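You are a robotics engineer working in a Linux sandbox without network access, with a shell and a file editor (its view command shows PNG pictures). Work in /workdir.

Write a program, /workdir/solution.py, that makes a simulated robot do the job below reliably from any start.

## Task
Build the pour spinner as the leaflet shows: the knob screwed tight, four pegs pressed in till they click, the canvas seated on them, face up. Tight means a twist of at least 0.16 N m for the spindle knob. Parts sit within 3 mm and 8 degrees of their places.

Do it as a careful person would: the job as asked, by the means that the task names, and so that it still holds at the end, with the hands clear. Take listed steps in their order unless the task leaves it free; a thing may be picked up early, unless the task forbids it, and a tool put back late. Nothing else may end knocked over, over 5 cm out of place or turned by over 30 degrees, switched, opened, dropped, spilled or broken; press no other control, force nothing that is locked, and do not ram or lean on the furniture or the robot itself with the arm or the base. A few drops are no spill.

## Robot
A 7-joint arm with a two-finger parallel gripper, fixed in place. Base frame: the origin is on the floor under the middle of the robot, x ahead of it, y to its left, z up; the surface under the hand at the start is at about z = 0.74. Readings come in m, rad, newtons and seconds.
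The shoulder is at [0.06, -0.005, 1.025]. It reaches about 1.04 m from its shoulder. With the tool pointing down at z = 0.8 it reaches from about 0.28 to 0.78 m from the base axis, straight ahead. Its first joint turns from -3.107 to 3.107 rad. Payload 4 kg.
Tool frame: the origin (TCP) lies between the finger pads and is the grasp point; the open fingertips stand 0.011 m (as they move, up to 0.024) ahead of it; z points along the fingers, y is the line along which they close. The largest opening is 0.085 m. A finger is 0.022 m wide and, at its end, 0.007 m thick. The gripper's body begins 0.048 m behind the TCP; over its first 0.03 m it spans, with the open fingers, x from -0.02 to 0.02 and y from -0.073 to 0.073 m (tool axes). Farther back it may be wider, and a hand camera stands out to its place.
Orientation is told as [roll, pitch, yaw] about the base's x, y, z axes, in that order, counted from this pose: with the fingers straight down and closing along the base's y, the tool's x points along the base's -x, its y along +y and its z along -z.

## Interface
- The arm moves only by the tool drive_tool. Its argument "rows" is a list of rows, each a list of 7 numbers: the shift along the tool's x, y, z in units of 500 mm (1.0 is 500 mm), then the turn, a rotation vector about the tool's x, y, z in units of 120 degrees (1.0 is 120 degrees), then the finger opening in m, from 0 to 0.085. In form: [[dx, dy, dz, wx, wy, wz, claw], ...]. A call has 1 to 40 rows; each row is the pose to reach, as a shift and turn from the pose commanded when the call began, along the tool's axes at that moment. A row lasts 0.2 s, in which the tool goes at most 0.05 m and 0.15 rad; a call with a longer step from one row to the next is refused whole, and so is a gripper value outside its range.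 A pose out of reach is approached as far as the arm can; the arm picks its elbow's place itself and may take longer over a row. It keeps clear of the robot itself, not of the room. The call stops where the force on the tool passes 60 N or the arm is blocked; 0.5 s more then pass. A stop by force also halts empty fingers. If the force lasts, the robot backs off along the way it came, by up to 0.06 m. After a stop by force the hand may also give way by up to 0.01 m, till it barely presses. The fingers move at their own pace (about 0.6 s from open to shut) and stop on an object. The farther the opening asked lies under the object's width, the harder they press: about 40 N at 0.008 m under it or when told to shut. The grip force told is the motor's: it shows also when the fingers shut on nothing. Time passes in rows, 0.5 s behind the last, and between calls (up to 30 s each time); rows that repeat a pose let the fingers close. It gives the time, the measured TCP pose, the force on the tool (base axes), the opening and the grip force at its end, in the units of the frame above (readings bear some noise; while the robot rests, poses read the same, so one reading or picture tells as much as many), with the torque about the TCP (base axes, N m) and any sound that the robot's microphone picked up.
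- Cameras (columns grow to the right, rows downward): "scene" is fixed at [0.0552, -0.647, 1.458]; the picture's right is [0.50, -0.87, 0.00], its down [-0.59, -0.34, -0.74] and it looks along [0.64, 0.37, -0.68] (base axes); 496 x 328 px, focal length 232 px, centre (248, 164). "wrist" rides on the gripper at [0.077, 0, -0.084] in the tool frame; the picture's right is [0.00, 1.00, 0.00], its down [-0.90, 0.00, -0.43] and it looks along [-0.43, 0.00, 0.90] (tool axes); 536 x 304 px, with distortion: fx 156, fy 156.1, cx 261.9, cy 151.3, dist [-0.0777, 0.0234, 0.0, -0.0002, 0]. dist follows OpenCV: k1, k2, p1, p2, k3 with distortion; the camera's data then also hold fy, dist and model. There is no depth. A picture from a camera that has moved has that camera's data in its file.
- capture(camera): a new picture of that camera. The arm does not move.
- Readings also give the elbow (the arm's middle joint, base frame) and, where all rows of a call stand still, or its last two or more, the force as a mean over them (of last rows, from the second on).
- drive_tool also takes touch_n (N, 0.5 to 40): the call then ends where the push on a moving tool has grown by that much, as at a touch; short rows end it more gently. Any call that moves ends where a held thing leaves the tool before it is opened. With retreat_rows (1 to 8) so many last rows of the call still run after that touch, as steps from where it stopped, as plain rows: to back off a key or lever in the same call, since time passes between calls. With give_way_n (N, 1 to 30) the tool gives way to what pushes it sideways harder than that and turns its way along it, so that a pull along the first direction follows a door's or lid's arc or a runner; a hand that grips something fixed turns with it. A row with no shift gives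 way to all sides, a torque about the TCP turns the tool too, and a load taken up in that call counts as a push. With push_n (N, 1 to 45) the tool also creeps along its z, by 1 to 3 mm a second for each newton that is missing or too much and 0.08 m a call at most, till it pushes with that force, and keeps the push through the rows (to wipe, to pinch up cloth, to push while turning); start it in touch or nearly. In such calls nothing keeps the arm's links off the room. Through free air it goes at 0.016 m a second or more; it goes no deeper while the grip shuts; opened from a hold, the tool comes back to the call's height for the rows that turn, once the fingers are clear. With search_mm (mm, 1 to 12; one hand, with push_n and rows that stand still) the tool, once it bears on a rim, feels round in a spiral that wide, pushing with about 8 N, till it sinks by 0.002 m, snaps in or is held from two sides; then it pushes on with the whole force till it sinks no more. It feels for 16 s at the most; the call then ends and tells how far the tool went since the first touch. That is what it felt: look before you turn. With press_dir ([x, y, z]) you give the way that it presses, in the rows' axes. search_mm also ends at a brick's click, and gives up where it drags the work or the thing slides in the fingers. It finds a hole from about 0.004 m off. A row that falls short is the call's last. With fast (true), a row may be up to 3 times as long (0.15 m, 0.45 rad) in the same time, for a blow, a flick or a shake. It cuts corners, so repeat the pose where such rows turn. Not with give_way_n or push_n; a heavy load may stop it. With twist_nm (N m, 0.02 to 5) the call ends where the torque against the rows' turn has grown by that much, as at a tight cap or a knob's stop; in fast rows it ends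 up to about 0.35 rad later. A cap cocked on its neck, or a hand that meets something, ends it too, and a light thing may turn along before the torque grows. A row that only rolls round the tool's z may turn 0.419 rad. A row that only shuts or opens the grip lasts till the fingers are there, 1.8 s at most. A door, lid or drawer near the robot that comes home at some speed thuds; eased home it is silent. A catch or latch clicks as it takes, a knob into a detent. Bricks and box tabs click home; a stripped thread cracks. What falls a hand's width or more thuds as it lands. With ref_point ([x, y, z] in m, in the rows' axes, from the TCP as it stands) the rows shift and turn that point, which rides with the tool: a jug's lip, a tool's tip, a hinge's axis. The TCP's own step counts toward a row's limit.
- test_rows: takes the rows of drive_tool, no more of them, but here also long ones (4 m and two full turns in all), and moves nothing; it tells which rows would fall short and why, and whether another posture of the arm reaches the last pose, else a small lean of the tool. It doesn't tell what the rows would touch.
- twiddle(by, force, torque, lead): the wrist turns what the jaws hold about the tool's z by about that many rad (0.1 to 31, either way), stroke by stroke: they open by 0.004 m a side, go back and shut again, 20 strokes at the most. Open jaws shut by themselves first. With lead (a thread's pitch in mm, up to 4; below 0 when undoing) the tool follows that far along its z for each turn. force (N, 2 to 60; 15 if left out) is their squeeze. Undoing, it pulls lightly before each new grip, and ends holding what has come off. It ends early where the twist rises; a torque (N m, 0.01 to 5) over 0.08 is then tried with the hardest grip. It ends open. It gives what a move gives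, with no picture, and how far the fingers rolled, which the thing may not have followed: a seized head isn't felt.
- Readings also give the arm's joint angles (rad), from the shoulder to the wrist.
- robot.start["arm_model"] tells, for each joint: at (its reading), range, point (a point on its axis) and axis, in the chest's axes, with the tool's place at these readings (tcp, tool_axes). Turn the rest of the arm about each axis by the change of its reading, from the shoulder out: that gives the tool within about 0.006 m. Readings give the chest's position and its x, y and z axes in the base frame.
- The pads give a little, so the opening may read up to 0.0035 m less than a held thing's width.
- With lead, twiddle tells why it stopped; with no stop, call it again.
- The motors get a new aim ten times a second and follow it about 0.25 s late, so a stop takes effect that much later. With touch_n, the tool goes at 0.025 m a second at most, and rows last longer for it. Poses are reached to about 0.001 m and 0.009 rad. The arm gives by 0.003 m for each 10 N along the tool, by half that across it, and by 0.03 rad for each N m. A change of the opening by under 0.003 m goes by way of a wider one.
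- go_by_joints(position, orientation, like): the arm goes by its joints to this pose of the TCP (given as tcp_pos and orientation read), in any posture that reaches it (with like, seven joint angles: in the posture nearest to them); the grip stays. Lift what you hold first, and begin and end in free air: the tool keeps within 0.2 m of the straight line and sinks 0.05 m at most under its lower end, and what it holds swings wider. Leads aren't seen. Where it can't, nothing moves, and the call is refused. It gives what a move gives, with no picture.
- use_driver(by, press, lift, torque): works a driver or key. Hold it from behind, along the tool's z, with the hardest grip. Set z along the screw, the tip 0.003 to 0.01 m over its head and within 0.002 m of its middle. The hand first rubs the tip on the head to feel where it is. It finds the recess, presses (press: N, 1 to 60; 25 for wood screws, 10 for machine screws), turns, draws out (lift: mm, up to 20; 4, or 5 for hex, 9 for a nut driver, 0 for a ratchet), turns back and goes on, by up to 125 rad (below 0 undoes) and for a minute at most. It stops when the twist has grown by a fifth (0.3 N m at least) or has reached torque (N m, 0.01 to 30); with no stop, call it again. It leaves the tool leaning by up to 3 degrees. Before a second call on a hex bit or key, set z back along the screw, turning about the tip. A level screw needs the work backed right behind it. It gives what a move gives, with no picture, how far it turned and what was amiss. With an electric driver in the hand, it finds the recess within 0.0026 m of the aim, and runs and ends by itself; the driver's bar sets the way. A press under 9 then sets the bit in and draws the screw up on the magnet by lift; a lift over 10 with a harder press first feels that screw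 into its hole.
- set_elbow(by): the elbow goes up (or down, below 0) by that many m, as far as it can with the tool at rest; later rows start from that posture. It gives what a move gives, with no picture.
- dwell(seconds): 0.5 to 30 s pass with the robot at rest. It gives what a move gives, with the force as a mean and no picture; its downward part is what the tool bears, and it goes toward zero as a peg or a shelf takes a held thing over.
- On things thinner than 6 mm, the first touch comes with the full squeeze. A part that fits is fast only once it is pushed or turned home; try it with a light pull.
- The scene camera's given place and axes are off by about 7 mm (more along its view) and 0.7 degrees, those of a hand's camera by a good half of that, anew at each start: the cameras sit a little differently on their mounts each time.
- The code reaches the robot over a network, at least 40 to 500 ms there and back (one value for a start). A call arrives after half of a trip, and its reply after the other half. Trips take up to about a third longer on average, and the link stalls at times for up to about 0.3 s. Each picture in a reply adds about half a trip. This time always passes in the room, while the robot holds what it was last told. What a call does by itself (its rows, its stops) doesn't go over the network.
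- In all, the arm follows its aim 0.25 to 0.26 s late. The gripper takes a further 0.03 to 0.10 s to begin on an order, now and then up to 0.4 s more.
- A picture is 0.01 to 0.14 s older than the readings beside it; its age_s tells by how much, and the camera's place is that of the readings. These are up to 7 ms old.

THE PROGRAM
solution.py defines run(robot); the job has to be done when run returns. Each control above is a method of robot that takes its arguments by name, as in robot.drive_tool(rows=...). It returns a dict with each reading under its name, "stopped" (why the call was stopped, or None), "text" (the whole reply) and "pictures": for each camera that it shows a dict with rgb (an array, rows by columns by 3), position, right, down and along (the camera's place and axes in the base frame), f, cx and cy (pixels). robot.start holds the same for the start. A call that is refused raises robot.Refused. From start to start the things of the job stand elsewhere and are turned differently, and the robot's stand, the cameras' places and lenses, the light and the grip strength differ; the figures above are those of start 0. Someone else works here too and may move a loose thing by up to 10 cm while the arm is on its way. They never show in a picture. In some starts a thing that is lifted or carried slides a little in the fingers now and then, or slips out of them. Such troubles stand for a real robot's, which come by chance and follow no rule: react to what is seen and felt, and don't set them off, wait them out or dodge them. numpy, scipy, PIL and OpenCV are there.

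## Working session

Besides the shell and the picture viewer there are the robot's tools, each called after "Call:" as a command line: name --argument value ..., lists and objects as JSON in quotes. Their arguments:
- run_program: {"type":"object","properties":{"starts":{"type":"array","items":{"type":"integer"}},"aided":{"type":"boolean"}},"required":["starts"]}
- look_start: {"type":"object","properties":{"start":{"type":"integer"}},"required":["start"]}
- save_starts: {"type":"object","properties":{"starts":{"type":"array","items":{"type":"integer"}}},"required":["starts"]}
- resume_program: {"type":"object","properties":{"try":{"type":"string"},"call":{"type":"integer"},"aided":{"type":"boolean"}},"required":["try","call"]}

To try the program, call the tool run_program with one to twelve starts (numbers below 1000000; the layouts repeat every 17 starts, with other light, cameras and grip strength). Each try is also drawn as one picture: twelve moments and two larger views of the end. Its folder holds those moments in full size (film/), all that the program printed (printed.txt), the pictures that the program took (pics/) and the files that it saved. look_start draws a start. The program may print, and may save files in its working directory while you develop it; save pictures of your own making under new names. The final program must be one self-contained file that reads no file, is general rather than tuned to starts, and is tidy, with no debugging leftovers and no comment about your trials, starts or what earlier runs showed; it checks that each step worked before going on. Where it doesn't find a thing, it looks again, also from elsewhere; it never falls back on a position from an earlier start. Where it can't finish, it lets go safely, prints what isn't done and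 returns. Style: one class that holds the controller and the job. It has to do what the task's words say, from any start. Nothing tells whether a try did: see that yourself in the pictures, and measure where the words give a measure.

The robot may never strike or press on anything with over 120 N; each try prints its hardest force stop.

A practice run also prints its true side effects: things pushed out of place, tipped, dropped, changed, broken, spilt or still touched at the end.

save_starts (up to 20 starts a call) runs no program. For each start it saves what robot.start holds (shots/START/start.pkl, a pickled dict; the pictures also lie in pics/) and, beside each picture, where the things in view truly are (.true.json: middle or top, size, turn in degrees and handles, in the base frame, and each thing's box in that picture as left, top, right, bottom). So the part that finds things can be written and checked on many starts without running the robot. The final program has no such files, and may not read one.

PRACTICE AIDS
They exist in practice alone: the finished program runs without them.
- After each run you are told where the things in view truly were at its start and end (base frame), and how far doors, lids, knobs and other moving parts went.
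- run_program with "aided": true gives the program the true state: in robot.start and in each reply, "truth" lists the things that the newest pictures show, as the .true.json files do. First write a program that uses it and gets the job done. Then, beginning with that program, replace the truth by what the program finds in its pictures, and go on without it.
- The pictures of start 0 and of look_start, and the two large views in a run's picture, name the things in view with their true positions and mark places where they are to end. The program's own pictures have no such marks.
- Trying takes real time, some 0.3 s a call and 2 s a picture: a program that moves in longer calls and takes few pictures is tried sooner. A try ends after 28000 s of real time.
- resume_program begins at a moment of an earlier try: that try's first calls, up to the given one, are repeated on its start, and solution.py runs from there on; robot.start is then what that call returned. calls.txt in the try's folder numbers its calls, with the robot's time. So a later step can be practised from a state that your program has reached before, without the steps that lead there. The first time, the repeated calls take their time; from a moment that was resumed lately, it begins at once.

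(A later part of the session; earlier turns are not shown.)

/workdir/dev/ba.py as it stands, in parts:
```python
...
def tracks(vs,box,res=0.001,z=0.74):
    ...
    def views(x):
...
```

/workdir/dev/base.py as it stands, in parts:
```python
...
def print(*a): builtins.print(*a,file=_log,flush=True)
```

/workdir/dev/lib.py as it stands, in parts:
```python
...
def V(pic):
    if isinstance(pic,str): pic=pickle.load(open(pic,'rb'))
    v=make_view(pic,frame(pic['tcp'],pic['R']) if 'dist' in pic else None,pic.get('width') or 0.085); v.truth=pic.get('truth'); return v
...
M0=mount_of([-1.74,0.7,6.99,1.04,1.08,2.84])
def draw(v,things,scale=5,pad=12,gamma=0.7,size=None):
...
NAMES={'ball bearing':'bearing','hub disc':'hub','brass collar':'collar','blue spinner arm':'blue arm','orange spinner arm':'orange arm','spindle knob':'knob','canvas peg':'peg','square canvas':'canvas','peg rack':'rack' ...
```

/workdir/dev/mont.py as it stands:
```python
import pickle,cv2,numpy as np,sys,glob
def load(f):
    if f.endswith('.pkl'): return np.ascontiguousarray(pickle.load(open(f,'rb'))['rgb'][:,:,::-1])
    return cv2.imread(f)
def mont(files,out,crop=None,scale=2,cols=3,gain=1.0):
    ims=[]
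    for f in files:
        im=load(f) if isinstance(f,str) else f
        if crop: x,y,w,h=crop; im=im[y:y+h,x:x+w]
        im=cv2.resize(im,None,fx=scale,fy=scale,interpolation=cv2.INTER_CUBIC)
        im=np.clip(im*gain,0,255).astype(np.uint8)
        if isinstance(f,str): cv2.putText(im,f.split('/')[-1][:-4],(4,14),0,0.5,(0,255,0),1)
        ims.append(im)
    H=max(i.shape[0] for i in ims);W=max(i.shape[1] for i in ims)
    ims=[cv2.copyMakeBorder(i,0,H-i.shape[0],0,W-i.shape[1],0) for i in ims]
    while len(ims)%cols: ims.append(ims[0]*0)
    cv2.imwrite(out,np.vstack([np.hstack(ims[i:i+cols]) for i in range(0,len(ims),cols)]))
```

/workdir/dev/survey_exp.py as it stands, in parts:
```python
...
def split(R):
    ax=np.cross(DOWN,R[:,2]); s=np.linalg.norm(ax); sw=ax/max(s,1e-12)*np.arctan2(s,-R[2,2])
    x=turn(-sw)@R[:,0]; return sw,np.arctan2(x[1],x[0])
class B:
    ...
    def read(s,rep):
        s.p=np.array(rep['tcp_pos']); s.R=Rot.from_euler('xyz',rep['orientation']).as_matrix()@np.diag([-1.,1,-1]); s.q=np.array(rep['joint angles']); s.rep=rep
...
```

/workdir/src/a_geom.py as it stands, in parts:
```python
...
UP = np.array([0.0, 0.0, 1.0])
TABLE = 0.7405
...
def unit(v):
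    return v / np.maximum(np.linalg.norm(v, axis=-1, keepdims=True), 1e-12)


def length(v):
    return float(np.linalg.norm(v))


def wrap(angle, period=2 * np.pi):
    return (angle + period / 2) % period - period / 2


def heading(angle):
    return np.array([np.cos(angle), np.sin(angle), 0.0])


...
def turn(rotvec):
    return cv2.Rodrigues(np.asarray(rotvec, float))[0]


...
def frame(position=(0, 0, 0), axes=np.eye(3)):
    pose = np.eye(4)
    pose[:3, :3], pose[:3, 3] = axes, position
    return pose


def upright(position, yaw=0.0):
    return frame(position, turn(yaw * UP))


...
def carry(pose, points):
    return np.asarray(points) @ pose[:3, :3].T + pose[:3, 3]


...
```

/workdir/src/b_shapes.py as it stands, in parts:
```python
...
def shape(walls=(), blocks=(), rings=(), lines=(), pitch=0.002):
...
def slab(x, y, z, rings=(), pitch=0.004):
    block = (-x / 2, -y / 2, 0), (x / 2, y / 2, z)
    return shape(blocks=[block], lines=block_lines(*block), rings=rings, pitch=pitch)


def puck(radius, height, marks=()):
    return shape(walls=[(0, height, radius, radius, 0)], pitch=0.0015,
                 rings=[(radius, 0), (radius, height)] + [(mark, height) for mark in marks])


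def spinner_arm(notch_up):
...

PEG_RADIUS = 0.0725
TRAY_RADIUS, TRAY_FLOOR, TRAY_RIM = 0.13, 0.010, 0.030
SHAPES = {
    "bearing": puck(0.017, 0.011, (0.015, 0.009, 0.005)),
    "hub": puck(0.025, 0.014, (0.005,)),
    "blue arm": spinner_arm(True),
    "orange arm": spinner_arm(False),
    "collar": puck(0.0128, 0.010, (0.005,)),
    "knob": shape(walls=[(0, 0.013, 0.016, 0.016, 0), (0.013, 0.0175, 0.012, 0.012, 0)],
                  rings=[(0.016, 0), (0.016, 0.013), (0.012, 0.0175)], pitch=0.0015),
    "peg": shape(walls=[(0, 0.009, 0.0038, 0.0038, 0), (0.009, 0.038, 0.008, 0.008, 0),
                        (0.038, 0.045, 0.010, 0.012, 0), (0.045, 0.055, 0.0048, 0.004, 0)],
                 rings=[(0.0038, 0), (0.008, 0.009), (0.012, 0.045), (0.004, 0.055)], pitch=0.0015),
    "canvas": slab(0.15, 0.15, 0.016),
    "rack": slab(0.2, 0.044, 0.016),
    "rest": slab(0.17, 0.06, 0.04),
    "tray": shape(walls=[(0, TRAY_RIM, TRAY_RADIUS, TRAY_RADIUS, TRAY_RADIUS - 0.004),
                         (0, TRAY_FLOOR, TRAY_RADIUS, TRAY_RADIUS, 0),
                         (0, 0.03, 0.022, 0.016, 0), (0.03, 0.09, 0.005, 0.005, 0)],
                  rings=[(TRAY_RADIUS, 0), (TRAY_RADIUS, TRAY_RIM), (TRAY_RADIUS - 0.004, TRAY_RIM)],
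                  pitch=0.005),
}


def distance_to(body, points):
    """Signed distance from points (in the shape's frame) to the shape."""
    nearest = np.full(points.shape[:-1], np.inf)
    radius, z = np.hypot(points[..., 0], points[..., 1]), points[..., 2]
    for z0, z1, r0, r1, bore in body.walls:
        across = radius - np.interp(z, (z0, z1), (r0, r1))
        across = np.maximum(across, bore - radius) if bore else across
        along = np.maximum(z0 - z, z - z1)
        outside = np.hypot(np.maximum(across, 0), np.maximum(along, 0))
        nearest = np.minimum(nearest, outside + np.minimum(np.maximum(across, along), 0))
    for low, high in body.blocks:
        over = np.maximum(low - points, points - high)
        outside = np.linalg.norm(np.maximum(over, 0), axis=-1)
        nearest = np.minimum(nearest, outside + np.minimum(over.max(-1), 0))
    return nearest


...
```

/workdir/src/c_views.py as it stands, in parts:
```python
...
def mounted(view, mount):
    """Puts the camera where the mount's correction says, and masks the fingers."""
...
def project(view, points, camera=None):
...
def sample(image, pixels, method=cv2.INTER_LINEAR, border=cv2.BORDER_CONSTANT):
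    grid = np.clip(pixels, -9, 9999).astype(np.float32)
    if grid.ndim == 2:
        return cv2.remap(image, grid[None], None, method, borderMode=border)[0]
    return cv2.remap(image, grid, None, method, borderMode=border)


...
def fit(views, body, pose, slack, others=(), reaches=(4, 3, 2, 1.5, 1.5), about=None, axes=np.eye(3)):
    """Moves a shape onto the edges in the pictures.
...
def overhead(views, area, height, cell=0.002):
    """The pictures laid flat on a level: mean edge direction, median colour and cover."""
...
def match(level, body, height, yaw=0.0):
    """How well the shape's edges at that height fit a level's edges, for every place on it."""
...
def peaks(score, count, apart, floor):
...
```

```bash
cd /workdir; cat > src/d_calib.py <<'EOF'

# ---------------------------------------------------------------- calibration

def speck_tracks(views, area, tray, search, cell=0.0015, half=7):
    """Follows the table's paint specks through the pictures: rows of speck, view, pixel."""
    xs, ys = np.arange(area[0], area[1], cell), np.arange(area[2], area[3], cell)
    grid = np.stack([*np.meshgrid(xs, ys, indexing="ij"), np.full((len(xs), len(ys)), TABLE)], -1)
    off_tray = np.linalg.norm(grid - tray, axis=2) > TRAY_RADIUS + 0.02
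    tints, sharpness, salience = [], [], []
    for view in views:
        pixels = project(view, grid)
        light = np.log(np.maximum(sample(view.rgb, pixels, cv2.INTER_CUBIC), 0) + 10)
        tint = light[..., ::2] - light[..., 1:2]
        clear = cv2.erode(sample(view.clear, pixels), np.ones((2 * half + 3,) * 2, np.uint8)) > 0.99
        sharp = (view.eye[2] - TABLE) / ((grid - view.eye) ** 2).sum(2) * view.focal[0] * 0.002
        blob = np.linalg.norm(cv2.GaussianBlur(tint, (0, 0), 1.5) - cv2.GaussianBlur(tint, (0, 0), 5), axis=2)
        tints.append(np.dstack([tint, light[..., 1] / 2]))
        sharpness.append(sharp * (clear & off_tray))
        salience.append(blob * (blob == cv2.dilate(blob, np.ones((11, 11), np.uint8))))
    sharpness, span = np.array(sharpness), half + search
    best = sharpness.argmax(0)
    score = np.take_along_axis(np.array(salience), best[None], 0)[0] * ((sharpness > 0.4).sum(0) >= 3)
    score[:span] = score[-span:] = score[:, :span] = score[:, -span:] = 0
    rows = []
    for speck, (i, j) in enumerate(peaks(score, 160, half, 0.06)):
        patch = tints[best[i, j]][i - half:i + half + 1, j - half:j + half + 1]
        track = []
        for k in np.flatnonzero(sharpness[:, i, j] > 0.4):
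            fits = cv2.matchTemplate(tints[k][i - span:i + span + 1, j - span:j + span + 1],
                                     patch, cv2.TM_CCOEFF_NORMED)
            a, b = np.unravel_index(fits.argmax(), fits.shape)
            if fits[a, b] > 0.85 and 0 < min(a, b) and max(a, b) < 2 * search:
                fine = [(low - high) / (2 * (low - 2 * fits[a, b] + high) - 1e-9) for low, high in
                        ((fits[a - 1, b], fits[a + 1, b]), (fits[a, b - 1], fits[a, b + 1]))]
                spot = grid[i, j] + cell * np.array([a - search + fine[0], b - search + fine[1], 0])
                track.append((speck, k, *project(views[k], spot), sharpness[k, i, j]))
        rows += track if len(track) >= 3 else []
    return np.array(rows).reshape(-1, 5)


def solve_mount(views, tracks):
    """The camera mount's correction that makes all sightings of each speck agree.

    Returns it with the number of sightings that do agree.
    """
    speck, seen_in, sharp = tracks[:, 0].astype(int), tracks[:, 1].astype(int), tracks[:, 4]
    lens = np.diag([*views[0].focal, 1.0])
    lens[:2, 2] = views[0].centre
    flat = cv2.undistortPointsIter(tracks[:, None, 2:4].copy(), lens, views[0].dist, None, None, (3, 30, 1e-9))
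    rays = np.c_[flat[:, 0], np.ones(len(tracks))]
    told = np.array([view.told for view in views])[seen_in]
    slack = np.array([0.005, 0.005, 0.006, 0.01, 0.01, 0.01, 0.001])

    def mount(x):
        return frame(x[:3] * slack[:3], turn(x[3:6] * slack[3:6]))

    def misses(x):
        cameras = told @ mount(x)
        ways, eyes = np.einsum("nij,nj->ni", cameras[:, :3, :3], rays), cameras[:, :3, 3]
        hits = (eyes + ways * ((TABLE + x[6] * slack[6] - eyes[:, 2]) / ways[:, 2])[:, None])[:, :2]
        mass = weight * sharp ** 2
        mean = np.stack([np.bincount(speck, mass * h) for h in hits.T], 1)[speck]
        return (hits - mean / np.bincount(speck, mass)[speck, None]) * sharp[:, None] / 0.0005

    x, weight = np.zeros(7), np.ones(len(tracks))
    for scale in (16, 8, 4, 2, 1.5, 1.5):
        x = least_squares(lambda x: np.r_[(misses(x) * np.sqrt(weight)[:, None]).ravel(), x], x, max_nfev=4).x
        miss = np.linalg.norm(misses(x), axis=1)
        weight = 1 / (1 + (miss / scale) ** 2) ** 2
    solve_mount.dbg = x * slack * 1000, np.median(miss)
    return mount(x), int((miss < 1.5).sum())

EOF
cat > dev/prep.py <<'EOF'
exec(open('/workdir/dev/lib.py').read())
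D={}
for f in sorted(glob.glob('runs/01[34]_start*/survey.pkl'),key=lambda s:s[14:]):
    n=int(f.split('start')[1][:3]); P=pickle.load(open(f,'rb'))
    vs=[V(p) for p in P if p['cam']=='wrist']
    truth={}
    for p in P:
        for t in p['truth'] or []: truth[t['name'],tuple(np.round(t['centre'],2))]=t
    truth=list(truth.values()); T=np.array([t['centre'] for t in truth if t['name']=='spinner base'][0]); T[2]=TABLE
    area=(0.28,0.92,T[1]-0.5,T[1]+0.55); t0=time.time(); o=[]
    for search in (14,3):
        tr=speck_tracks(vs,area,T,search); M,good=solve_mount(vs,tr)
        for v in vs: mounted(v,M)
        o.append(f'{len(tr)} {good} {solve_mount.dbg[0].round(1)} {solve_mount.dbg[1]:.2f}')
    print(n,*o,round(time.time()-t0,1))
    D[n]=dict(pics=P,M=M,truth=truth,T=T)
pickle.dump(D,open('dev/surveys.pkl','wb'))
EOF
python dev/prep.py
```

```text
102 317 219 [ 0.4  0.7 -3.3 -6.7  7.8  2.4  0.4] 0.55 247 215 [ 0.3  0.7 -3.2 -6.7  8.1  2.4  0.3] 0.41 7.3
103 277 173 [-0.6  3.2  0.9 -4.2 -2.4 -4.2  0.6] 0.88 167 146 [-0.5  3.2  0.9 -4.2 -2.6 -4.2  0.6] 0.47 7.0
104 195 132 [ 4.   0.  -4.  -0.8  5.8 -3.2  0.5] 0.45 134 120 [ 4.  -0.  -4.  -0.9  5.8 -3.1  0.4] 0.31 9.1
105 230 158 [-0.4 -1.1 -3.2  1.2 -6.9  0.6  0.4] 0.53 165 158 [-0.4 -1.  -3.3  1.4 -7.   0.5  0.4] 0.40 6.3
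106 320 202 [ 1.1 -1.8 -5.2 -6.5  4.4  0.8  0.9] 0.66 217 179 [ 1.  -1.9 -5.2 -6.7  4.6  0.8  0.8] 0.42 6.9
107 258 150 [ 1.3  0.1 -3.  -1.7  7.3 -1.4  0.7] 0.70 155 137 [ 1.4  0.3 -3.1 -1.5  7.2 -1.3  0.7] 0.39 8.2
108 274 152 [ 2.5  0.2 -0.1  4.3  0.4  4.3  0.2] 0.93 189 151 [ 2.8  0.4 -0.2  4.5 -0.2  4.1  0.1] 0.44 7.2
109 245 174 [-1.8  1.3  4.4  2.9  3.8 -0.2  0.1] 0.53 194 175 [-1.7  1.4  4.4  3.1  3.8 -0.2  0.1] 0.39 7.5
110 180 145 [ 4.   0.7  4.2 -0.5  2.1  0.4  0.2] 0.45 153 148 [ 4.   0.5  4.3 -1.1  2.2  0.6  0.1] 0.36 6.8
111 271 154 [ 4.5  2.2  7.5  0.8  2.5 -4.5  0.6] 0.73 166 148 [ 4.3  2.1  7.6  0.7  2.7 -4.3  0.4] 0.31 9.3
112 230 173 [ -2.7  -2.9   8.6   1.5  -5.9 -10.6   1. ] 0.42 196 178 [ -2.6  -3.    8.6   1.2  -6.  -10.8   0.9] 0.33 7.1
113 282 179 [-0.7  0.1 -6.1  0.6  0.2 -1.4  0.2] 0.69 187 172 [-0.7  0.2 -6.1  0.8  0.3 -1.3  0.1] 0.37 6.9
114 333 222 [-0.9  4.4 -8.1 -1.7  1.5 -9.4  0.8] 0.58 234 211 [-0.9  4.4 -8.1 -1.7  1.6 -9.2  0.9] 0.41 7.6
115 218 165 [-3.3 -0.3 -2.   1.3 -0.9  3.2  0.4] 0.53 161 148 [-3.3 -0.3 -2.   1.2 -0.9  3.2  0.4] 0.39 7.3
116 231 168 [-2.4  3.1  0.7 -4.3 -7.1  3.4  0.7] 0.42 182 173 [-2.3  3.   0.7 -4.6 -7.1  3.4  0.6] 0.31 6.9
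117 220 173 [ 2.4  0.9  5.1 -0.2 -1.4  2.1  0.2] 0.52 178 169 [ 2.3  1.1  5.   0.2 -1.2  2.   0.4] 0.42 6.6
118 204 172 [ 8.   1.6 -5.2 -4.7  8.  -9.5  0.8] 0.48 191 184 [ 8.   1.7 -5.2 -4.6  8.2 -9.4  0.6] 0.43 7.5
```

```bash
cd /workdir; cat >> dev/lib.py <<'EOF'
def surveys():
    D=pickle.load(open('/workdir/dev/surveys.pkl','rb'))
    for n,d in D.items():
        d['vs']=[mounted(V(p),d['M']) for p in d['pics'] if p['cam']=='wrist']
        d['area']=(0.26,0.98,d['T'][1]-0.52,d['T'][1]+0.62)
    return D
def top(im): return np.ascontiguousarray(np.clip(im[::-1,::-1,::-1],0,255).astype(np.uint8))
EOF
python - <<'EOF'
exec(open('/workdir/dev/lib.py').read())
D=surveys(); ims=[]
for n,d in D.items():
    L=overhead(d['vs'],d['area'],TABLE+0.012,0.002); im=top(L.colour); cv2.putText(im,str(n),(4,14),0,0.5,(0,255,0),1); ims.append(im)
    print(n,[(t['name'][:5],(np.array(t['centre'])-d['T']).round(3).tolist(),t['yaw'],t['size'] if n<104 else '') for t in d['truth'] if t['name'] not in NAMES and t['centre'][1]<d['T'][1]+0.62])
mont(ims[:9],'v/a.png',scale=1,cols=3)
EOF
```

```text
102 [('pour ', [0.253, 0.029, 0.132], -91.0, [0.42, 0.193, 0.265]), ('blue ', [0.285, 0.36, 0.078], -90.0, [0.05, 0.05, 0.158]), ('yello', [0.305, 0.44, 0.078], -90.0, [0.05, 0.05, 0.158]), ('pink ', [0.295, -0.36, 0.078], -90.0, [0.05, 0.05, 0.158])]
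103 [('blue ', [0.285, 0.36, 0.078], -90.0, [0.05, 0.05, 0.158]), ('pour ', [0.248, -0.031, 0.132], -90.0, [0.42, 0.193, 0.265]), ('yello', [0.305, 0.44, 0.078], -90.0, [0.05, 0.05, 0.158]), ('pink ', [0.295, -0.36, 0.078], -90.0, [0.05, 0.05, 0.158])]
104 [('blue ', [0.285, 0.36, 0.078], -90.0, ''), ('pour ', [0.265, -0.013, 0.132], -90.0, ''), ('yello', [0.305, 0.44, 0.078], -90.0, ''), ('pink ', [0.295, -0.36, 0.078], -90.0, '')]
105 [('pour ', [0.272, 0.04, 0.132], -91.0, ''), ('blue ', [0.285, 0.36, 0.078], -90.0, ''), ('yello', [0.305, 0.44, 0.078], -90.0, ''), ('pink ', [0.295, -0.36, 0.078], -90.0, '')]
106 [('pour ', [0.252, 0.06, 0.132], -87.0, ''), ('blue ', [0.285, 0.36, 0.078], -90.0, ''), ('yello', [0.305, 0.44, 0.078], -90.0, ''), ('pink ', [0.295, -0.36, 0.078], -90.0, '')]
107 [('pour ', [0.274, 0.01, 0.132], -91.0, ''), ('blue ', [0.285, 0.36, 0.078], -90.0, ''), ('yello', [0.305, 0.44, 0.078], -90.0, ''), ('pink ', [0.295, -0.36, 0.078], -90.0, '')]
108 [('blue ', [0.285, 0.36, 0.078], -90.0, ''), ('pour ', [0.267, -0.093, 0.132], -89.0, ''), ('yello', [0.305, 0.44, 0.078], -90.0, ''), ('pink ', [0.295, -0.36, 0.078], -90.0, '')]
109 [('blue ', [0.285, 0.36, 0.078], -90.0, ''), ('pour ', [0.249, -0.106, 0.132], -91.0, ''), ('yello', [0.305, 0.44, 0.078], -90.0, ''), ('pink ', [0.295, -0.36, 0.078], -90.0, '')]
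110 [('pour ', [0.26, 0.063, 0.132], -90.0, ''), ('blue ', [0.285, 0.36, 0.078], -90.0, ''), ('yello', [0.305, 0.44, 0.078], -90.0, ''), ('pink ', [0.295, -0.36, 0.078], -90.0, '')]
111 [('blue ', [0.285, 0.36, 0.078], -90.0, ''), ('pour ', [0.271, -0.062, 0.132], -91.0, ''), ('yello', [0.305, 0.44, 0.078], -90.0, ''), ('pink ', [0.295, -0.36, 0.078], -90.0, '')]
112 [('blue ', [0.285, 0.36, 0.078], -90.0, ''), ('pour ', [0.261, 0.007, 0.132], -89.0, ''), ('yello', [0.305, 0.44, 0.078], -90.0, ''), ('pink ', [0.295, -0.36, 0.078], -90.0, '')]
113 [('blue ', [0.285, 0.36, 0.078], -90.0, ''), ('pour ', [0.269, 0.0, 0.132], -90.0, ''), ('yello', [0.305, 0.44, 0.078], -90.0, ''), ('pink ', [0.295, -0.36, 0.078], -90.0, '')]
114 [('pour ', [0.268, 0.024, 0.132], -89.0, ''), ('blue ', [0.285, 0.36, 0.078], -90.0, ''), ('yello', [0.305, 0.44, 0.078], -90.0, ''), ('pink ', [0.295, -0.36, 0.078], -90.0, '')]
115 [('pour ', [0.262, -0.051, 0.132], -89.0, ''), ('blue ', [0.285, 0.36, 0.078], -90.0, ''), ('yello', [0.305, 0.44, 0.078], -90.0, ''), ('pink ', [0.295, -0.36, 0.078], -90.0, '')]
116 [('blue ', [0.285, 0.36, 0.078], -90.0, ''), ('pour ', [0.258, 0.007, 0.132], -94.0, ''), ('yello', [0.305, 0.44, 0.078], -90.0, ''), ('pink ', [0.295, -0.36, 0.078], -90.0, '')]
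117 [('pour ', [0.271, 0.009, 0.132], -90.0, ''), ('blue ', [0.285, 0.36, 0.078], -90.0, ''), ('yello', [0.305, 0.44, 0.078], -90.0, ''), ('pink ', [0.295, -0.36, 0.078], -90.0, '')]
118 [('pour ', [0.261, 0.017, 0.132], -87.0, ''), ('blue ', [0.285, 0.36, 0.078], -90.0, ''), ('yello', [0.305, 0.44, 0.078], -90.0, ''), ('pink ', [0.295, -0.36, 0.078], -90.0, '')]
```

View /workdir/v/a.png

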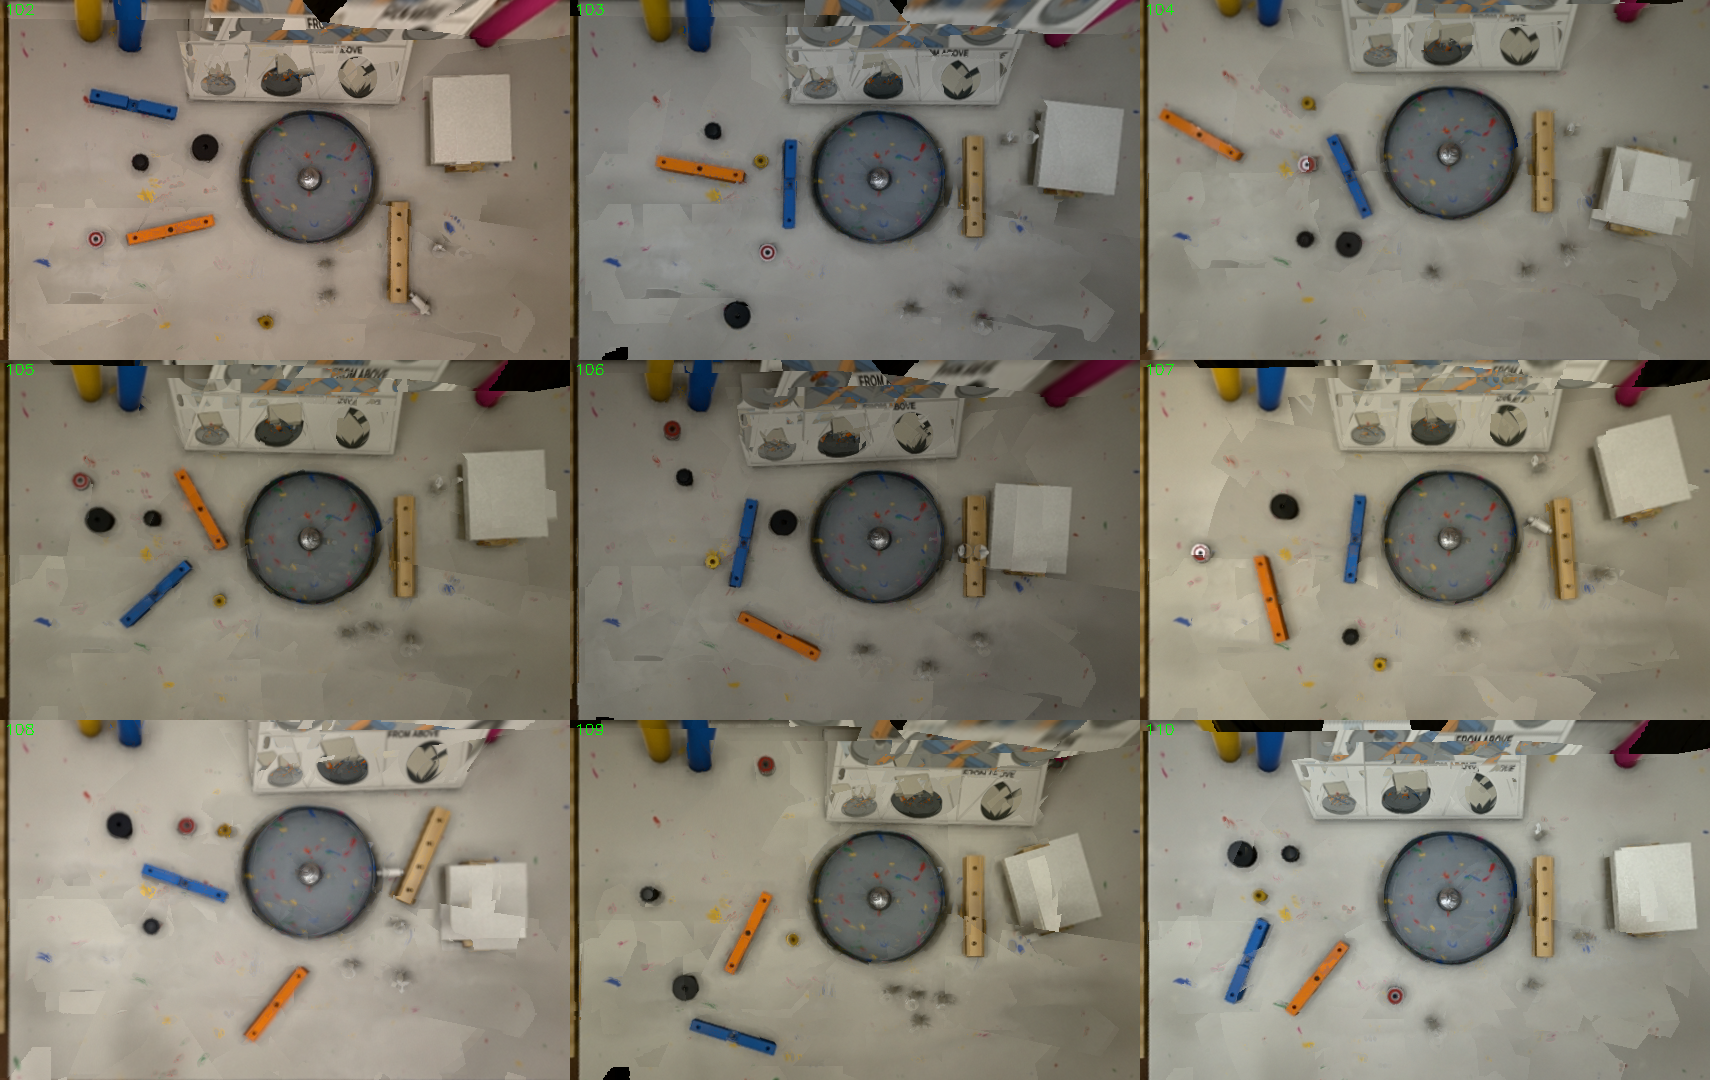

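```bash
cd /workdir; python - <<'EOF'
exec(open('/workdir/dev/lib.py').read())
ims=[]
def tp(t): 
    return upright([*t['centre'][:2],t['foot_top_z'][0]+0.0005],np.radians(t['yaw']))
for f,name in [('003_start0/bearing','ball'),('003_start0/hub','hub'),('003_start0/collar','brass'),('003_start0/knob','spindle knob'),('003_start0/peg','canvas peg'),('003_start0/peg2','canvas peg'),('007_start0/pre_spin','spindle knob'),('007_start0/in_ball','ball'),('007_start0/in_spin','spindle knob'),('011_start0/B_over','canvas peg'),('011_start0/A_in','canvas peg'),('003_start0/spindle','spinner base')]:
    v=mounted(V(f'runs/{f}.pkl'),M0)
    L=[t for t in v.truth if name in t['name'] and t['tilt']<20]; L.sort(key=lambda t:length(np.array(t['centre'])-v.eye)); t=L[0]
    b=SHAPES[NAMES[t['name']]]; r=fit([v],b,tp(t),[.003,.003,.0005,0,0,0])
    print(f,((r.pose-tp(t))[:3,3]*1000).round(1),round(r.support,2))
    ims.append(draw(v,[(b,r.pose)],size=420,pad=6))
mont(ims,'v/a.png',scale=1,cols=4)
EOF
```

```text
003_start0/bearing [-0.1  0.9 -0. ] 0.63
003_start0/hub [-0.6  1.3  0.7] 0.8
003_start0/collar [ 0.2  0.8 -0. ] 0.78
003_start0/knob [ 1.   0.4 -0. ] 0.54
003_start0/peg [ 0.4  1.6 -0. ] 0.55
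003_start0/peg2 [ 1.2 -2.1  0.1] 0.59
007_start0/pre_spin [-1.6 -0.1  0. ] 0.59
007_start0/in_ball [-0.5 -0.1 -0.1] 0.72
007_start0/in_spin [-2.3 -0.5  0.1] 0.48
011_start0/B_over [-0.8 -0.4  0. ] 0.68
011_start0/A_in [-0.6  0.4 -0.1] 0.55
003_start0/spindle [0.1 1.  1.8] 0.61
```

View /workdir/v/a.png

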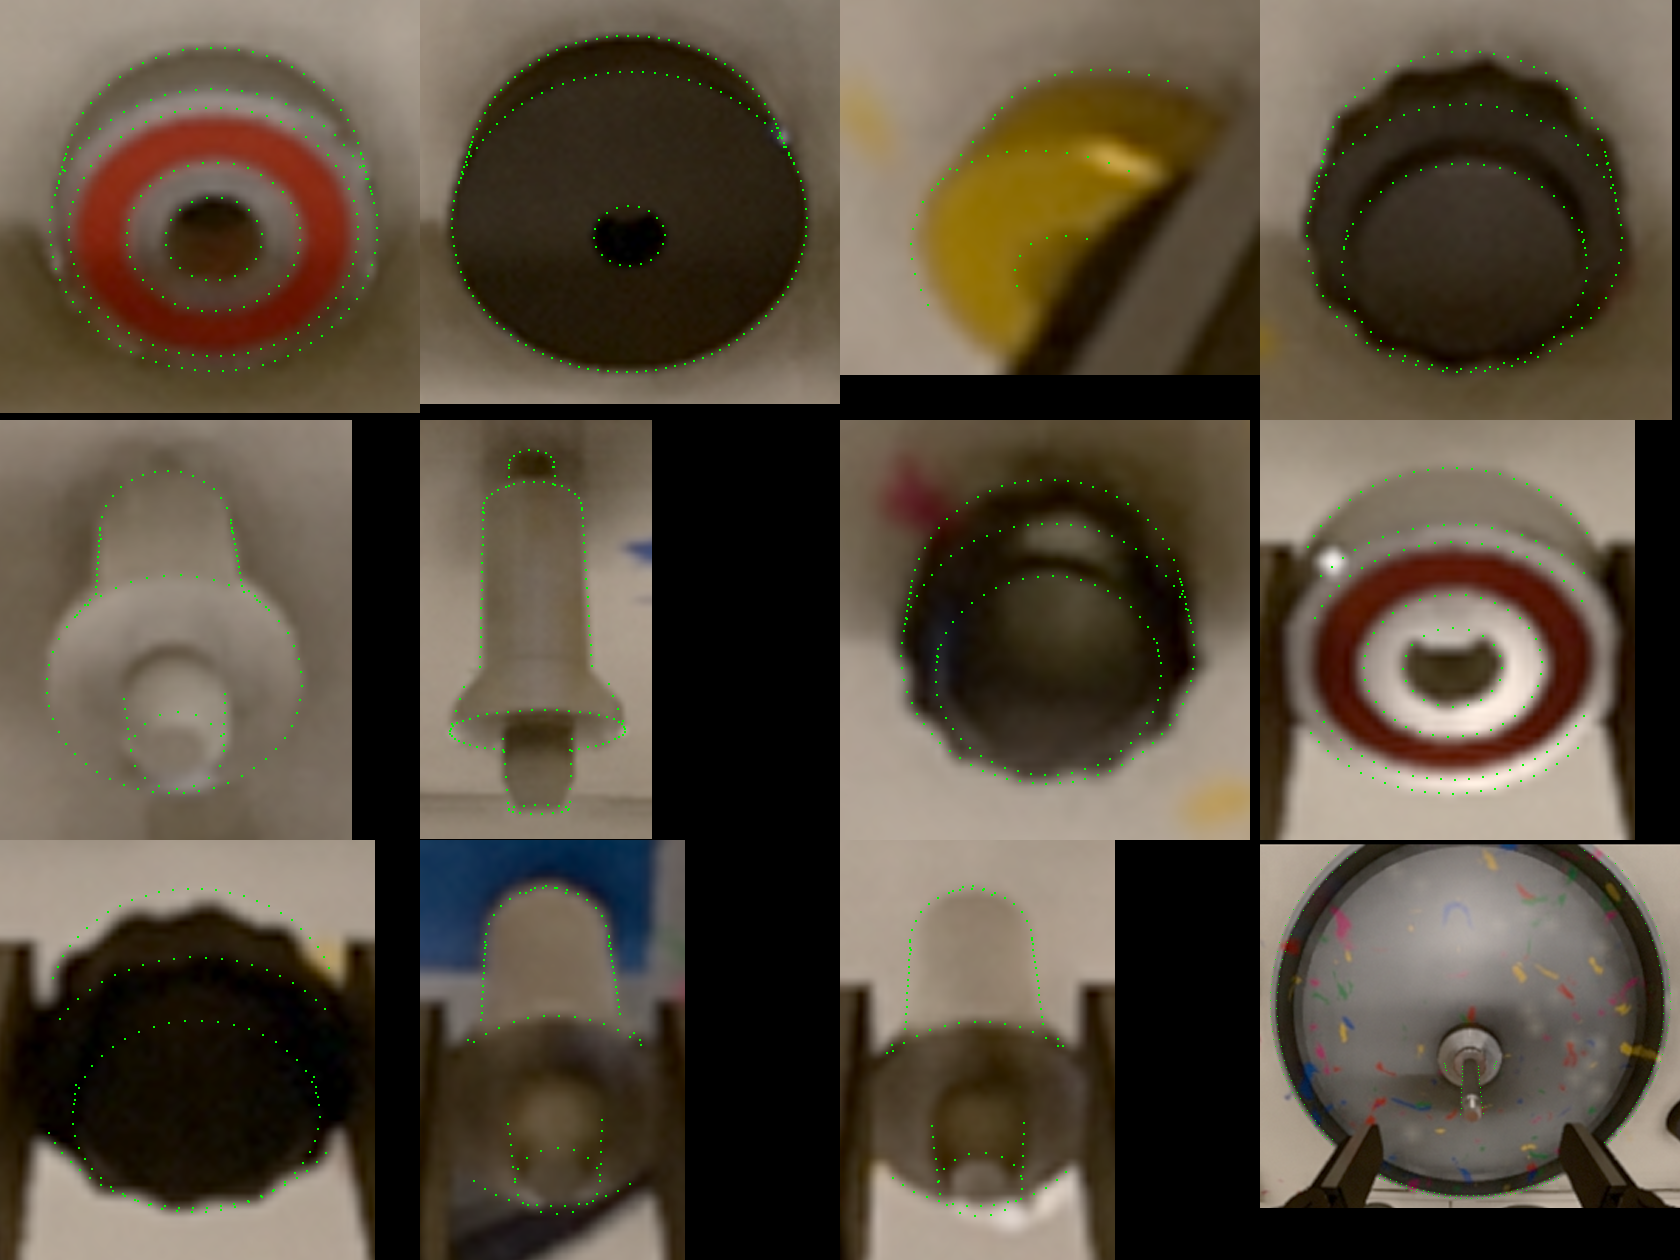

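```bash
cd /workdir; cat > dev/t_prof.py <<'EOF'
exec(open('/workdir/dev/lib.py').read())
D=surveys()
def heat(items,rs,zs):
    H=np.zeros((len(zs),len(rs)));N=H.copy()
    a=np.linspace(0,2*np.pi,60,endpoint=False); sp=np.c_[np.cos(a),np.sin(a),0*a]; tg=np.cross(UP,sp)
    for v,p in items:
        P=(rs[None,:,None,None]*sp+zs[:,None,None,None]*UP+p).reshape(-1,len(a),3)
        u=project(v,P); n=unit(project(v,P+2e-4*tg)-u)[...,::-1]*(1,-1)
        ok=sample(v.clear,u)>0.99
        A,B=(sample(v.rgb,u+k*n,cv2.INTER_CUBIC) for k in (-.5,.5))
        g=np.linalg.norm(A-B,axis=2)/(np.linalg.norm(A+B,axis=2)/2+40)
        H+=(g*ok).sum(1).reshape(H.shape);N+=ok.sum(1).reshape(H.shape)
    return H/N
def show(H,rs,zs,step):
    im=cv2.applyColorMap((H/H.max()*255).astype(np.uint8)[::-1],cv2.COLORMAP_TURBO); k=int(420/max(H.shape)); im=cv2.resize(im,None,fx=k,fy=k,interpolation=cv2.INTER_NEAREST)
    for i,r in enumerate(rs):
        if abs(wrap(r,step))<1e-6: cv2.putText(im,f'{r*1000:.0f}',(i*k,im.shape[0]-3),0,0.35,(255,255,255)); im[:,i*k+k//2][::4]=255
    for i,z in enumerate(zs):
        if abs(wrap(z,step))<1e-6: cv2.putText(im,f'{z*1000:.0f}',(0,im.shape[0]-i*k-k//2),0,0.35,(255,255,255)); im[im.shape[0]-1-i*k-k//2][::4]=255
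    return im
ims=[]
for name,rs,zs,step in [('tray',np.arange(0.11,0.14,0.0005),np.arange(-0.005,0.045,0.0005),0.005),('tray',np.arange(0.0,0.035,0.0005),np.arange(0.0,0.1,0.001),0.01),('knob',np.arange(0,0.022,0.0005),np.arange(-0.005,0.025,0.0005),0.005),('bearing',np.arange(0,0.022,0.0005),np.arange(-0.005,0.02,0.0005),0.005),('collar',np.arange(0,0.022,0.0005),np.arange(-0.005,0.02,0.0005),0.005),('hub',np.arange(0,0.03,0.0005),np.arange(-0.005,0.02,0.0005),0.005),('peg',np.arange(0,0.02,0.0005),np.arange(-0.005,0.06,0.0005),0.005)]:
    items=[];E=[]
    for n,d in D.items():
        for t in d['truth']:
            if NAMES.get(t['name'])==name and t['tilt']<5 and t['foot_top_z'][0]<0.742:
                p=np.array([*t['centre'][:2],TABLE]); vs=[v for v in d['vs'] if length(v.eye-p)<0.42]
                if len(vs)<2: continue
                r=fit(vs,SHAPES[name],upright(p),[.002,.002,0,0,0,0]); E.append((r.pose[:3,3]-p)*1000)
                items+=[(v,r.pose[:3,3]) for v in vs]
    print(name,len(items),np.mean(E,0).round(2),np.std(E,0).round(2))
    ims.append(show(heat(items[:150],rs,zs),rs,zs,step))
mont(ims,'v/a.png',scale=1,cols=4)
EOF
python dev/t_prof.py
```

```text
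tray 122 [ 0.1  -0.11  0.  ] [0.46 0.57 0.  ]
tray 122 [ 0.1  -0.11  0.  ] [0.46 0.57 0.  ]
knob 96 [0.35 0.48 0.  ] [0.86 0.72 0.  ]
bearing 86 [ 0.13 -0.06  0.  ] [0.74 0.48 0.  ]
collar 107 [0.26 0.06 0.  ] [0.63 0.72 0.  ]
hub 90 [ 0.16 -0.01  0.  ] [0.58 0.67 0.  ]
peg 325 [ 0.02 -0.08  0.  ] [0.46 0.58 0.  ]
```

View /workdir/v/a.png

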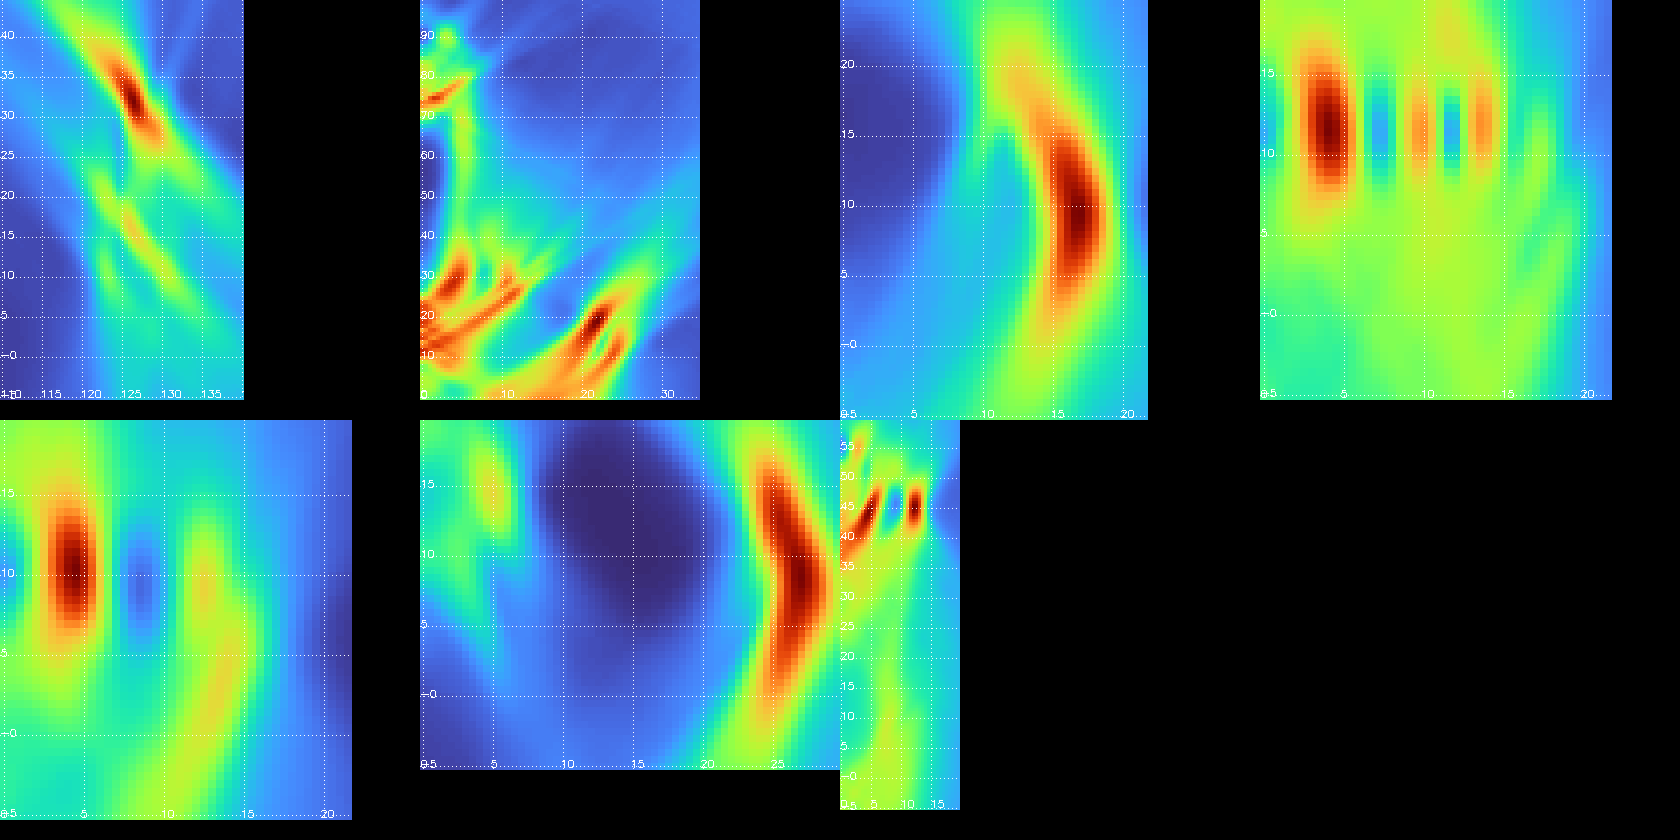

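```bash
cd /workdir; python - <<'EOF'
s=open('src/b_shapes.py').read()
a=s.index('PEG_RADIUS = '); b=s.index('def distance_to')
s=s[:a]+'''PEG_RADIUS = 0.0725
TRAY_RADIUS, TRAY_FLOOR, TRAY_RIM = 0.13, 0.011, 0.032
LEAFLET_LEAN = 0.56
SHAPES = {
    "bearing": puck(0.017, 0.011, (0.014, 0.0093, 0.005)),
    "hub": puck(0.025, 0.014, (0.005,)),
    "blue arm": spinner_arm(True),
    "orange arm": spinner_arm(False),
    "collar": puck(0.0125, 0.010, (0.005,)),
    "knob": shape(walls=[(0, 0.005, 0.009, 0.009, 0), (0.005, 0.0135, 0.016, 0.016, 0),
                         (0.0135, 0.0175, 0.012, 0.012, 0)],
                  rings=[(0.016, 0.005), (0.016, 0.0135), (0.012, 0.0175)], pitch=0.0015),
    "peg": shape(walls=[(0, 0.009, 0.0038, 0.0038, 0), (0.009, 0.036, 0.008, 0.008, 0),
                        (0.036, 0.045, 0.008, 0.012, 0), (0.045, 0.055, 0.0048, 0.0036, 0)],
                 rings=[(0.0038, 0), (0.008, 0.009), (0.012, 0.045), (0.0048, 0.045), (0.0032, 0.055)],
                 pitch=0.0015),
    "canvas": slab(0.15, 0.15, 0.016),
    "rack": slab(0.2, 0.044, 0.016),
    "rest": slab(0.17, 0.06, 0.04),
    "leaflet": slab(0.313, 0.42, 0.004, pitch=0.008),
    "bottle": shape(walls=[(0, 0.12, 0.025, 0.025, 0), (0.12, 0.16, 0.02, 0.008, 0)],
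                    rings=[(0.025, 0)], pitch=0.005),
    "tray": shape(walls=[(0, TRAY_RIM, TRAY_RADIUS, TRAY_RADIUS, 0.1265),
                         (0, TRAY_FLOOR, TRAY_RADIUS, TRAY_RADIUS, 0),
                         (0, 0.018, 0.0215, 0.0215, 0), (0.018, 0.029, 0.0215, 0.011, 0),
                         (0.029, 0.09, 0.005, 0.0045, 0)],
                  rings=[(TRAY_RADIUS, TRAY_RIM), (0.1265, TRAY_RIM), (0.0215, 0.018)], pitch=0.004),
}


'''+s[b:]
open('src/b_shapes.py','w').write(s)
EOF
cat > src/e_find.py <<'EOF'

# ---------------------------------------------------------------- finding things

def ring_of(radius, z):
    return np.array([radius * heading(a) + z * UP for a in np.arange(12) * np.pi / 6])


def row_of(xs, ys, z):
    return np.array([[x, y, z] for x in xs for y in ys])


def lying(position, yaw):
    """A peg on its side, its middle over `position` and its nub toward `yaw`."""
    axes = turn(yaw * UP) @ turn([0, np.radians(83.7), 0])
    return frame(position + 0.007 * UP - 0.0275 * heading(yaw), axes)


def peg_profile():
    half = [(0, 0.0038), (0.009, 0.0038), (0.009, 0.008), (0.036, 0.008), (0.045, 0.012),
            (0.045, 0.0048), (0.055, 0.0036)]
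    path = [(z - 0.0275, r, 0.01) for z, r in half + [(z, -r) for z, r in half[::-1]] + half[:1]]
    return shape(lines=list(zip(path, path[1:])), pitch=0.0015)


def look_of(name, level, face, tint, yaws=(0.0,), drawn=None, pose=upright):
    return Record(name=name, level=level, face=face, tint=tint, yaws=yaws,
                  drawn=drawn or SHAPES[name], pose=pose)


HALF_TURN = np.arange(45) * np.pi / 45
ARM_FACE = row_of((-0.055, -0.04, -0.025, 0.025, 0.04, 0.055), (-0.004, 0.004), 0.014)
LOOKS = {
    "bearing": look_of("bearing", 0.011, ring_of(0.0117, 0.011), "red"),
    "hub": look_of("hub", 0.014, ring_of(0.017, 0.014), "black"),
    "blue arm": look_of("blue arm", 0.014, ARM_FACE, "blue", HALF_TURN),
    "orange arm": look_of("orange arm", 0.014, ARM_FACE, "orange", HALF_TURN),
    "collar": look_of("collar", 0.010, ring_of(0.009, 0.010), "brass"),
    "knob": look_of("knob", 0.012, ring_of(0.009, 0.0175), "black"),
    "peg": look_of("peg", 0.045, ring_of(0.0085, 0.045), "white"),
    "lying peg": look_of("peg", 0.010, row_of((0.0,), (0.0,), 0.0) + np.outer(np.arange(12, 42, 3), UP) / 1000,
                         "white", np.arange(30) * np.pi / 15, peg_profile(), lying),
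    "canvas": look_of("canvas", 0.016, row_of((-0.05, 0, 0.05), (-0.05, 0, 0.05), 0.016), "white",
                      HALF_TURN / 2),
    "rack": look_of("rack", 0.016, row_of((-0.09, -0.05, 0, 0.05, 0.09), (-0.012, 0.012), 0.016), "wood",
                    HALF_TURN),
}


def tint_match(colour, tint):
    """How well colours (as multiples of the bare table's) fit a tint, from 0 to 1."""
    r, g, b = np.moveaxis(np.log(np.maximum(colour, 0) + 0.04), -1, 0)
    vivid = np.maximum(np.maximum(r, g), b) - np.minimum(np.minimum(r, g), b)

    def above(value, low, high):
        return np.clip((value - low) / (high - low), 0, 1)

    if tint == "red":
        return above(r - g, 0.08, 0.3) * above(g - b, 0.7, 0.35)
    if tint == "black":
        return above(g, -0.25, -0.65) * above(vivid, 0.7, 0.4)
    if tint == "blue":
        return above(b - r, 0.35, 0.7) * above(g - r, 0.1, 0.3)
    if tint == "orange":
        return above(r - g, 0.2, 0.42) * above(r - b, 0.45, 0.8)
    if tint == "brass":
        return above(g - b, 0.15, 0.45) * above(r - g, 0.65, 0.4) * above(r - g, -0.15, 0)
    if tint == "wood":
        return above(r - b, 0.15, 0.35) * above(r - g, 0.5, 0.3)
    if tint == "vivid":
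        return above(vivid, 0.5, 0.9)
    return above(vivid, 0.45, 0.25) * above(g, -1.3, -0.7)


def face_tint(views, look, pose, grey):
    """How well the thing's top has its colour in the pictures that show it."""
    pixels = [project(view, carry(pose, look.face)) for view in views]
    colours = np.vstack([sample(view.rgb, p)[sample(view.clear, p) > 0.99] for view, p in zip(views, pixels)])
    return float(tint_match(colours / grey, look.tint).mean()) if len(colours) > 3 else 0.0


def nearest_views(views, point, count):
    """The pictures that show a point from nearest."""
    showing = [view for view in views if sample(view.clear, project(view, point[None]))[0] > 0.99]
    return sorted(showing, key=lambda view: length(view.eye - point))[:count]


def candidates(views, look, area, floor, grey, count, allowed=None):
    """Things of one look that stand on a floor within an area, fitted and rated, the best first."""
    level = overhead(views, area, floor + look.level)
    tinted = tint_match(level.colour / grey, look.tint).astype(np.float32)
    best, best_yaw = np.zeros(tinted.shape), np.zeros(tinted.shape)
    for yaw in look.yaws:
        spots = np.round(carry(look.pose(np.zeros(3), yaw), look.face)[:, :2] / level.cell).astype(int)
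        colour = np.mean([np.roll(tinted, -spot, (0, 1)) for spot in spots], 0)
        score = match(level, look.drawn, look.level, yaw) * (0.15 + 0.85 * colour)
        best_yaw[score > best] = yaw
        best = np.maximum(best, score)
    if allowed is not None:
        best *= allowed(level.grid)
    found = []
    for spot in peaks(best, count, 8, 0.1):
        showing = nearest_views(views, level.grid[spot], 5) or views
        start = look.pose(np.array([*level.grid[spot][:2], floor]), best_yaw[spot])
        thing = fit(showing, SHAPES[look.name], start, (0.003, 0.003, 0, 0, 0, 0.1 * (len(look.yaws) > 1)),
                    reaches=(2.5, 2, 1.5))
        thing.name, thing.tint, thing.match = look.name, face_tint(showing, look, thing.pose, grey), best[spot]
        thing.score = np.sqrt(thing.support * thing.match) * np.sqrt(thing.tint)
        found.append(thing)
    return sorted(found, key=lambda thing: -thing.score)

EOF
cat > dev/t_find.py <<'EOF'
exec(open('/workdir/dev/lib.py').read())
D=surveys(); kinds=sys.argv[1:] or list(LOOKS)
def mid(name,pose): return carry(pose,[0,0,0.0275]) if name=='peg' else pose[:3,3]
for n,d in D.items():
    L=overhead(d['vs'],d['area'],TABLE,0.01); d['grey']=np.median(L.colour[L.cover>0.2],0)
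for k in kinds:
    look=LOOKS[k]; G=[];F=[];t0=time.time()
    for n,d in D.items():
        lf=[np.array(t['centre']) for t in d['truth'] if 'leaflet' in t['name']][0]
        ok=lambda g:~((g[...,0]>lf[0]-0.1)&(abs(g[...,1]-lf[1])<0.22))
        C=candidates(d['vs'],look,d['area'],TABLE+0.04*(k=='canvas'),d['grey'],8 if 'peg' in k else 3,ok)
        T=[t for t in d['truth'] if NAMES.get(t['name'])==look.name and (t['tilt']>30)==(k=='lying peg')]
        for t in T:
            m=[c for c in C if length(mid(c.name,c.pose)[:2]-t['centre'][:2])<0.005]
            if not m: print('  MISS',n,k,t['centre'])
            else: c=m[0]; G.append((c.score,c.match,c.support,c.tint,n,1000*length(mid(c.name,c.pose)[:2]-t['centre'][:2]))); C=[x for x in C if x is not c]
        F+=[(c.score,c.match,c.support,c.tint,n,*(mid(c.name,c.pose)-d['T'])[:2]) for c in C]
    G.sort();F.sort(reverse=True)
    print(k,len(G),'%.1fs'%((time.time()-t0)/17),'maxerr',max(g[5] for g in G).__round__(1),'\n worst true',*[np.round(g,2) for g in G[:3]],'\n best false',*[np.round(g,2) for g in F[:3]])
EOF
python dev/t_find.py
```

```text
Still running in the background as job /tmp/bash_jobs.1000/e372fbaa511a (pid 2684).
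```

```bash
cat /tmp/bash_jobs.1000/e372fbaa511a/stdout /tmp/bash_jobs.1000/e372fbaa511a/stderr; top -bn1 | head -12; free -m
```

```text
top - 20:07:45 up  1:29,  0 users,  load average: 1.38, 1.20, 0.92
Tasks: 76 total, 2 running, 74 sleep, 0 d-sleep, 0 stopped, 0 zombie
%Cpu(s): 43.6 us,  7.3 sy,  0.0 ni, 29.1 id,  1.8 wa,  0.0 hi,  0.0 si, 18.2 st 
MiB Mem :   3987.2 total,   2921.8 free,   1052.5 used,    233.1 buff/cache     
MiB Swap:      0.0 total,      0.0 free,      0.0 used.   2934.8 avail Mem 

  PID USER      PR  NI    VIRT    RES    SHR S  %CPU  %MEM     TIME+ COMMAND
 2689 agent     20   0 1273640 805648  56092 R  91.1  19.7   8:56.22 python3.13
  445 root      20   0    5544   1072    952 S   4.6   0.0   0:06.38 memfd:sea+
 2712 agent     20   0    8484   5580   3324 R   4.6   0.1   0:00.03 top
    1 root      10 -10   67888  13392  10052 S   0.0   0.3   0:42.56 process_a+
    2 root      20   0       0      0      0 S   0.0   0.0   0:00.00 kthreadd
               total        used        free      shared  buff/cache   available
Mem:            3987        1054        2920          13         233        2933
Swap:              0           0           0
```

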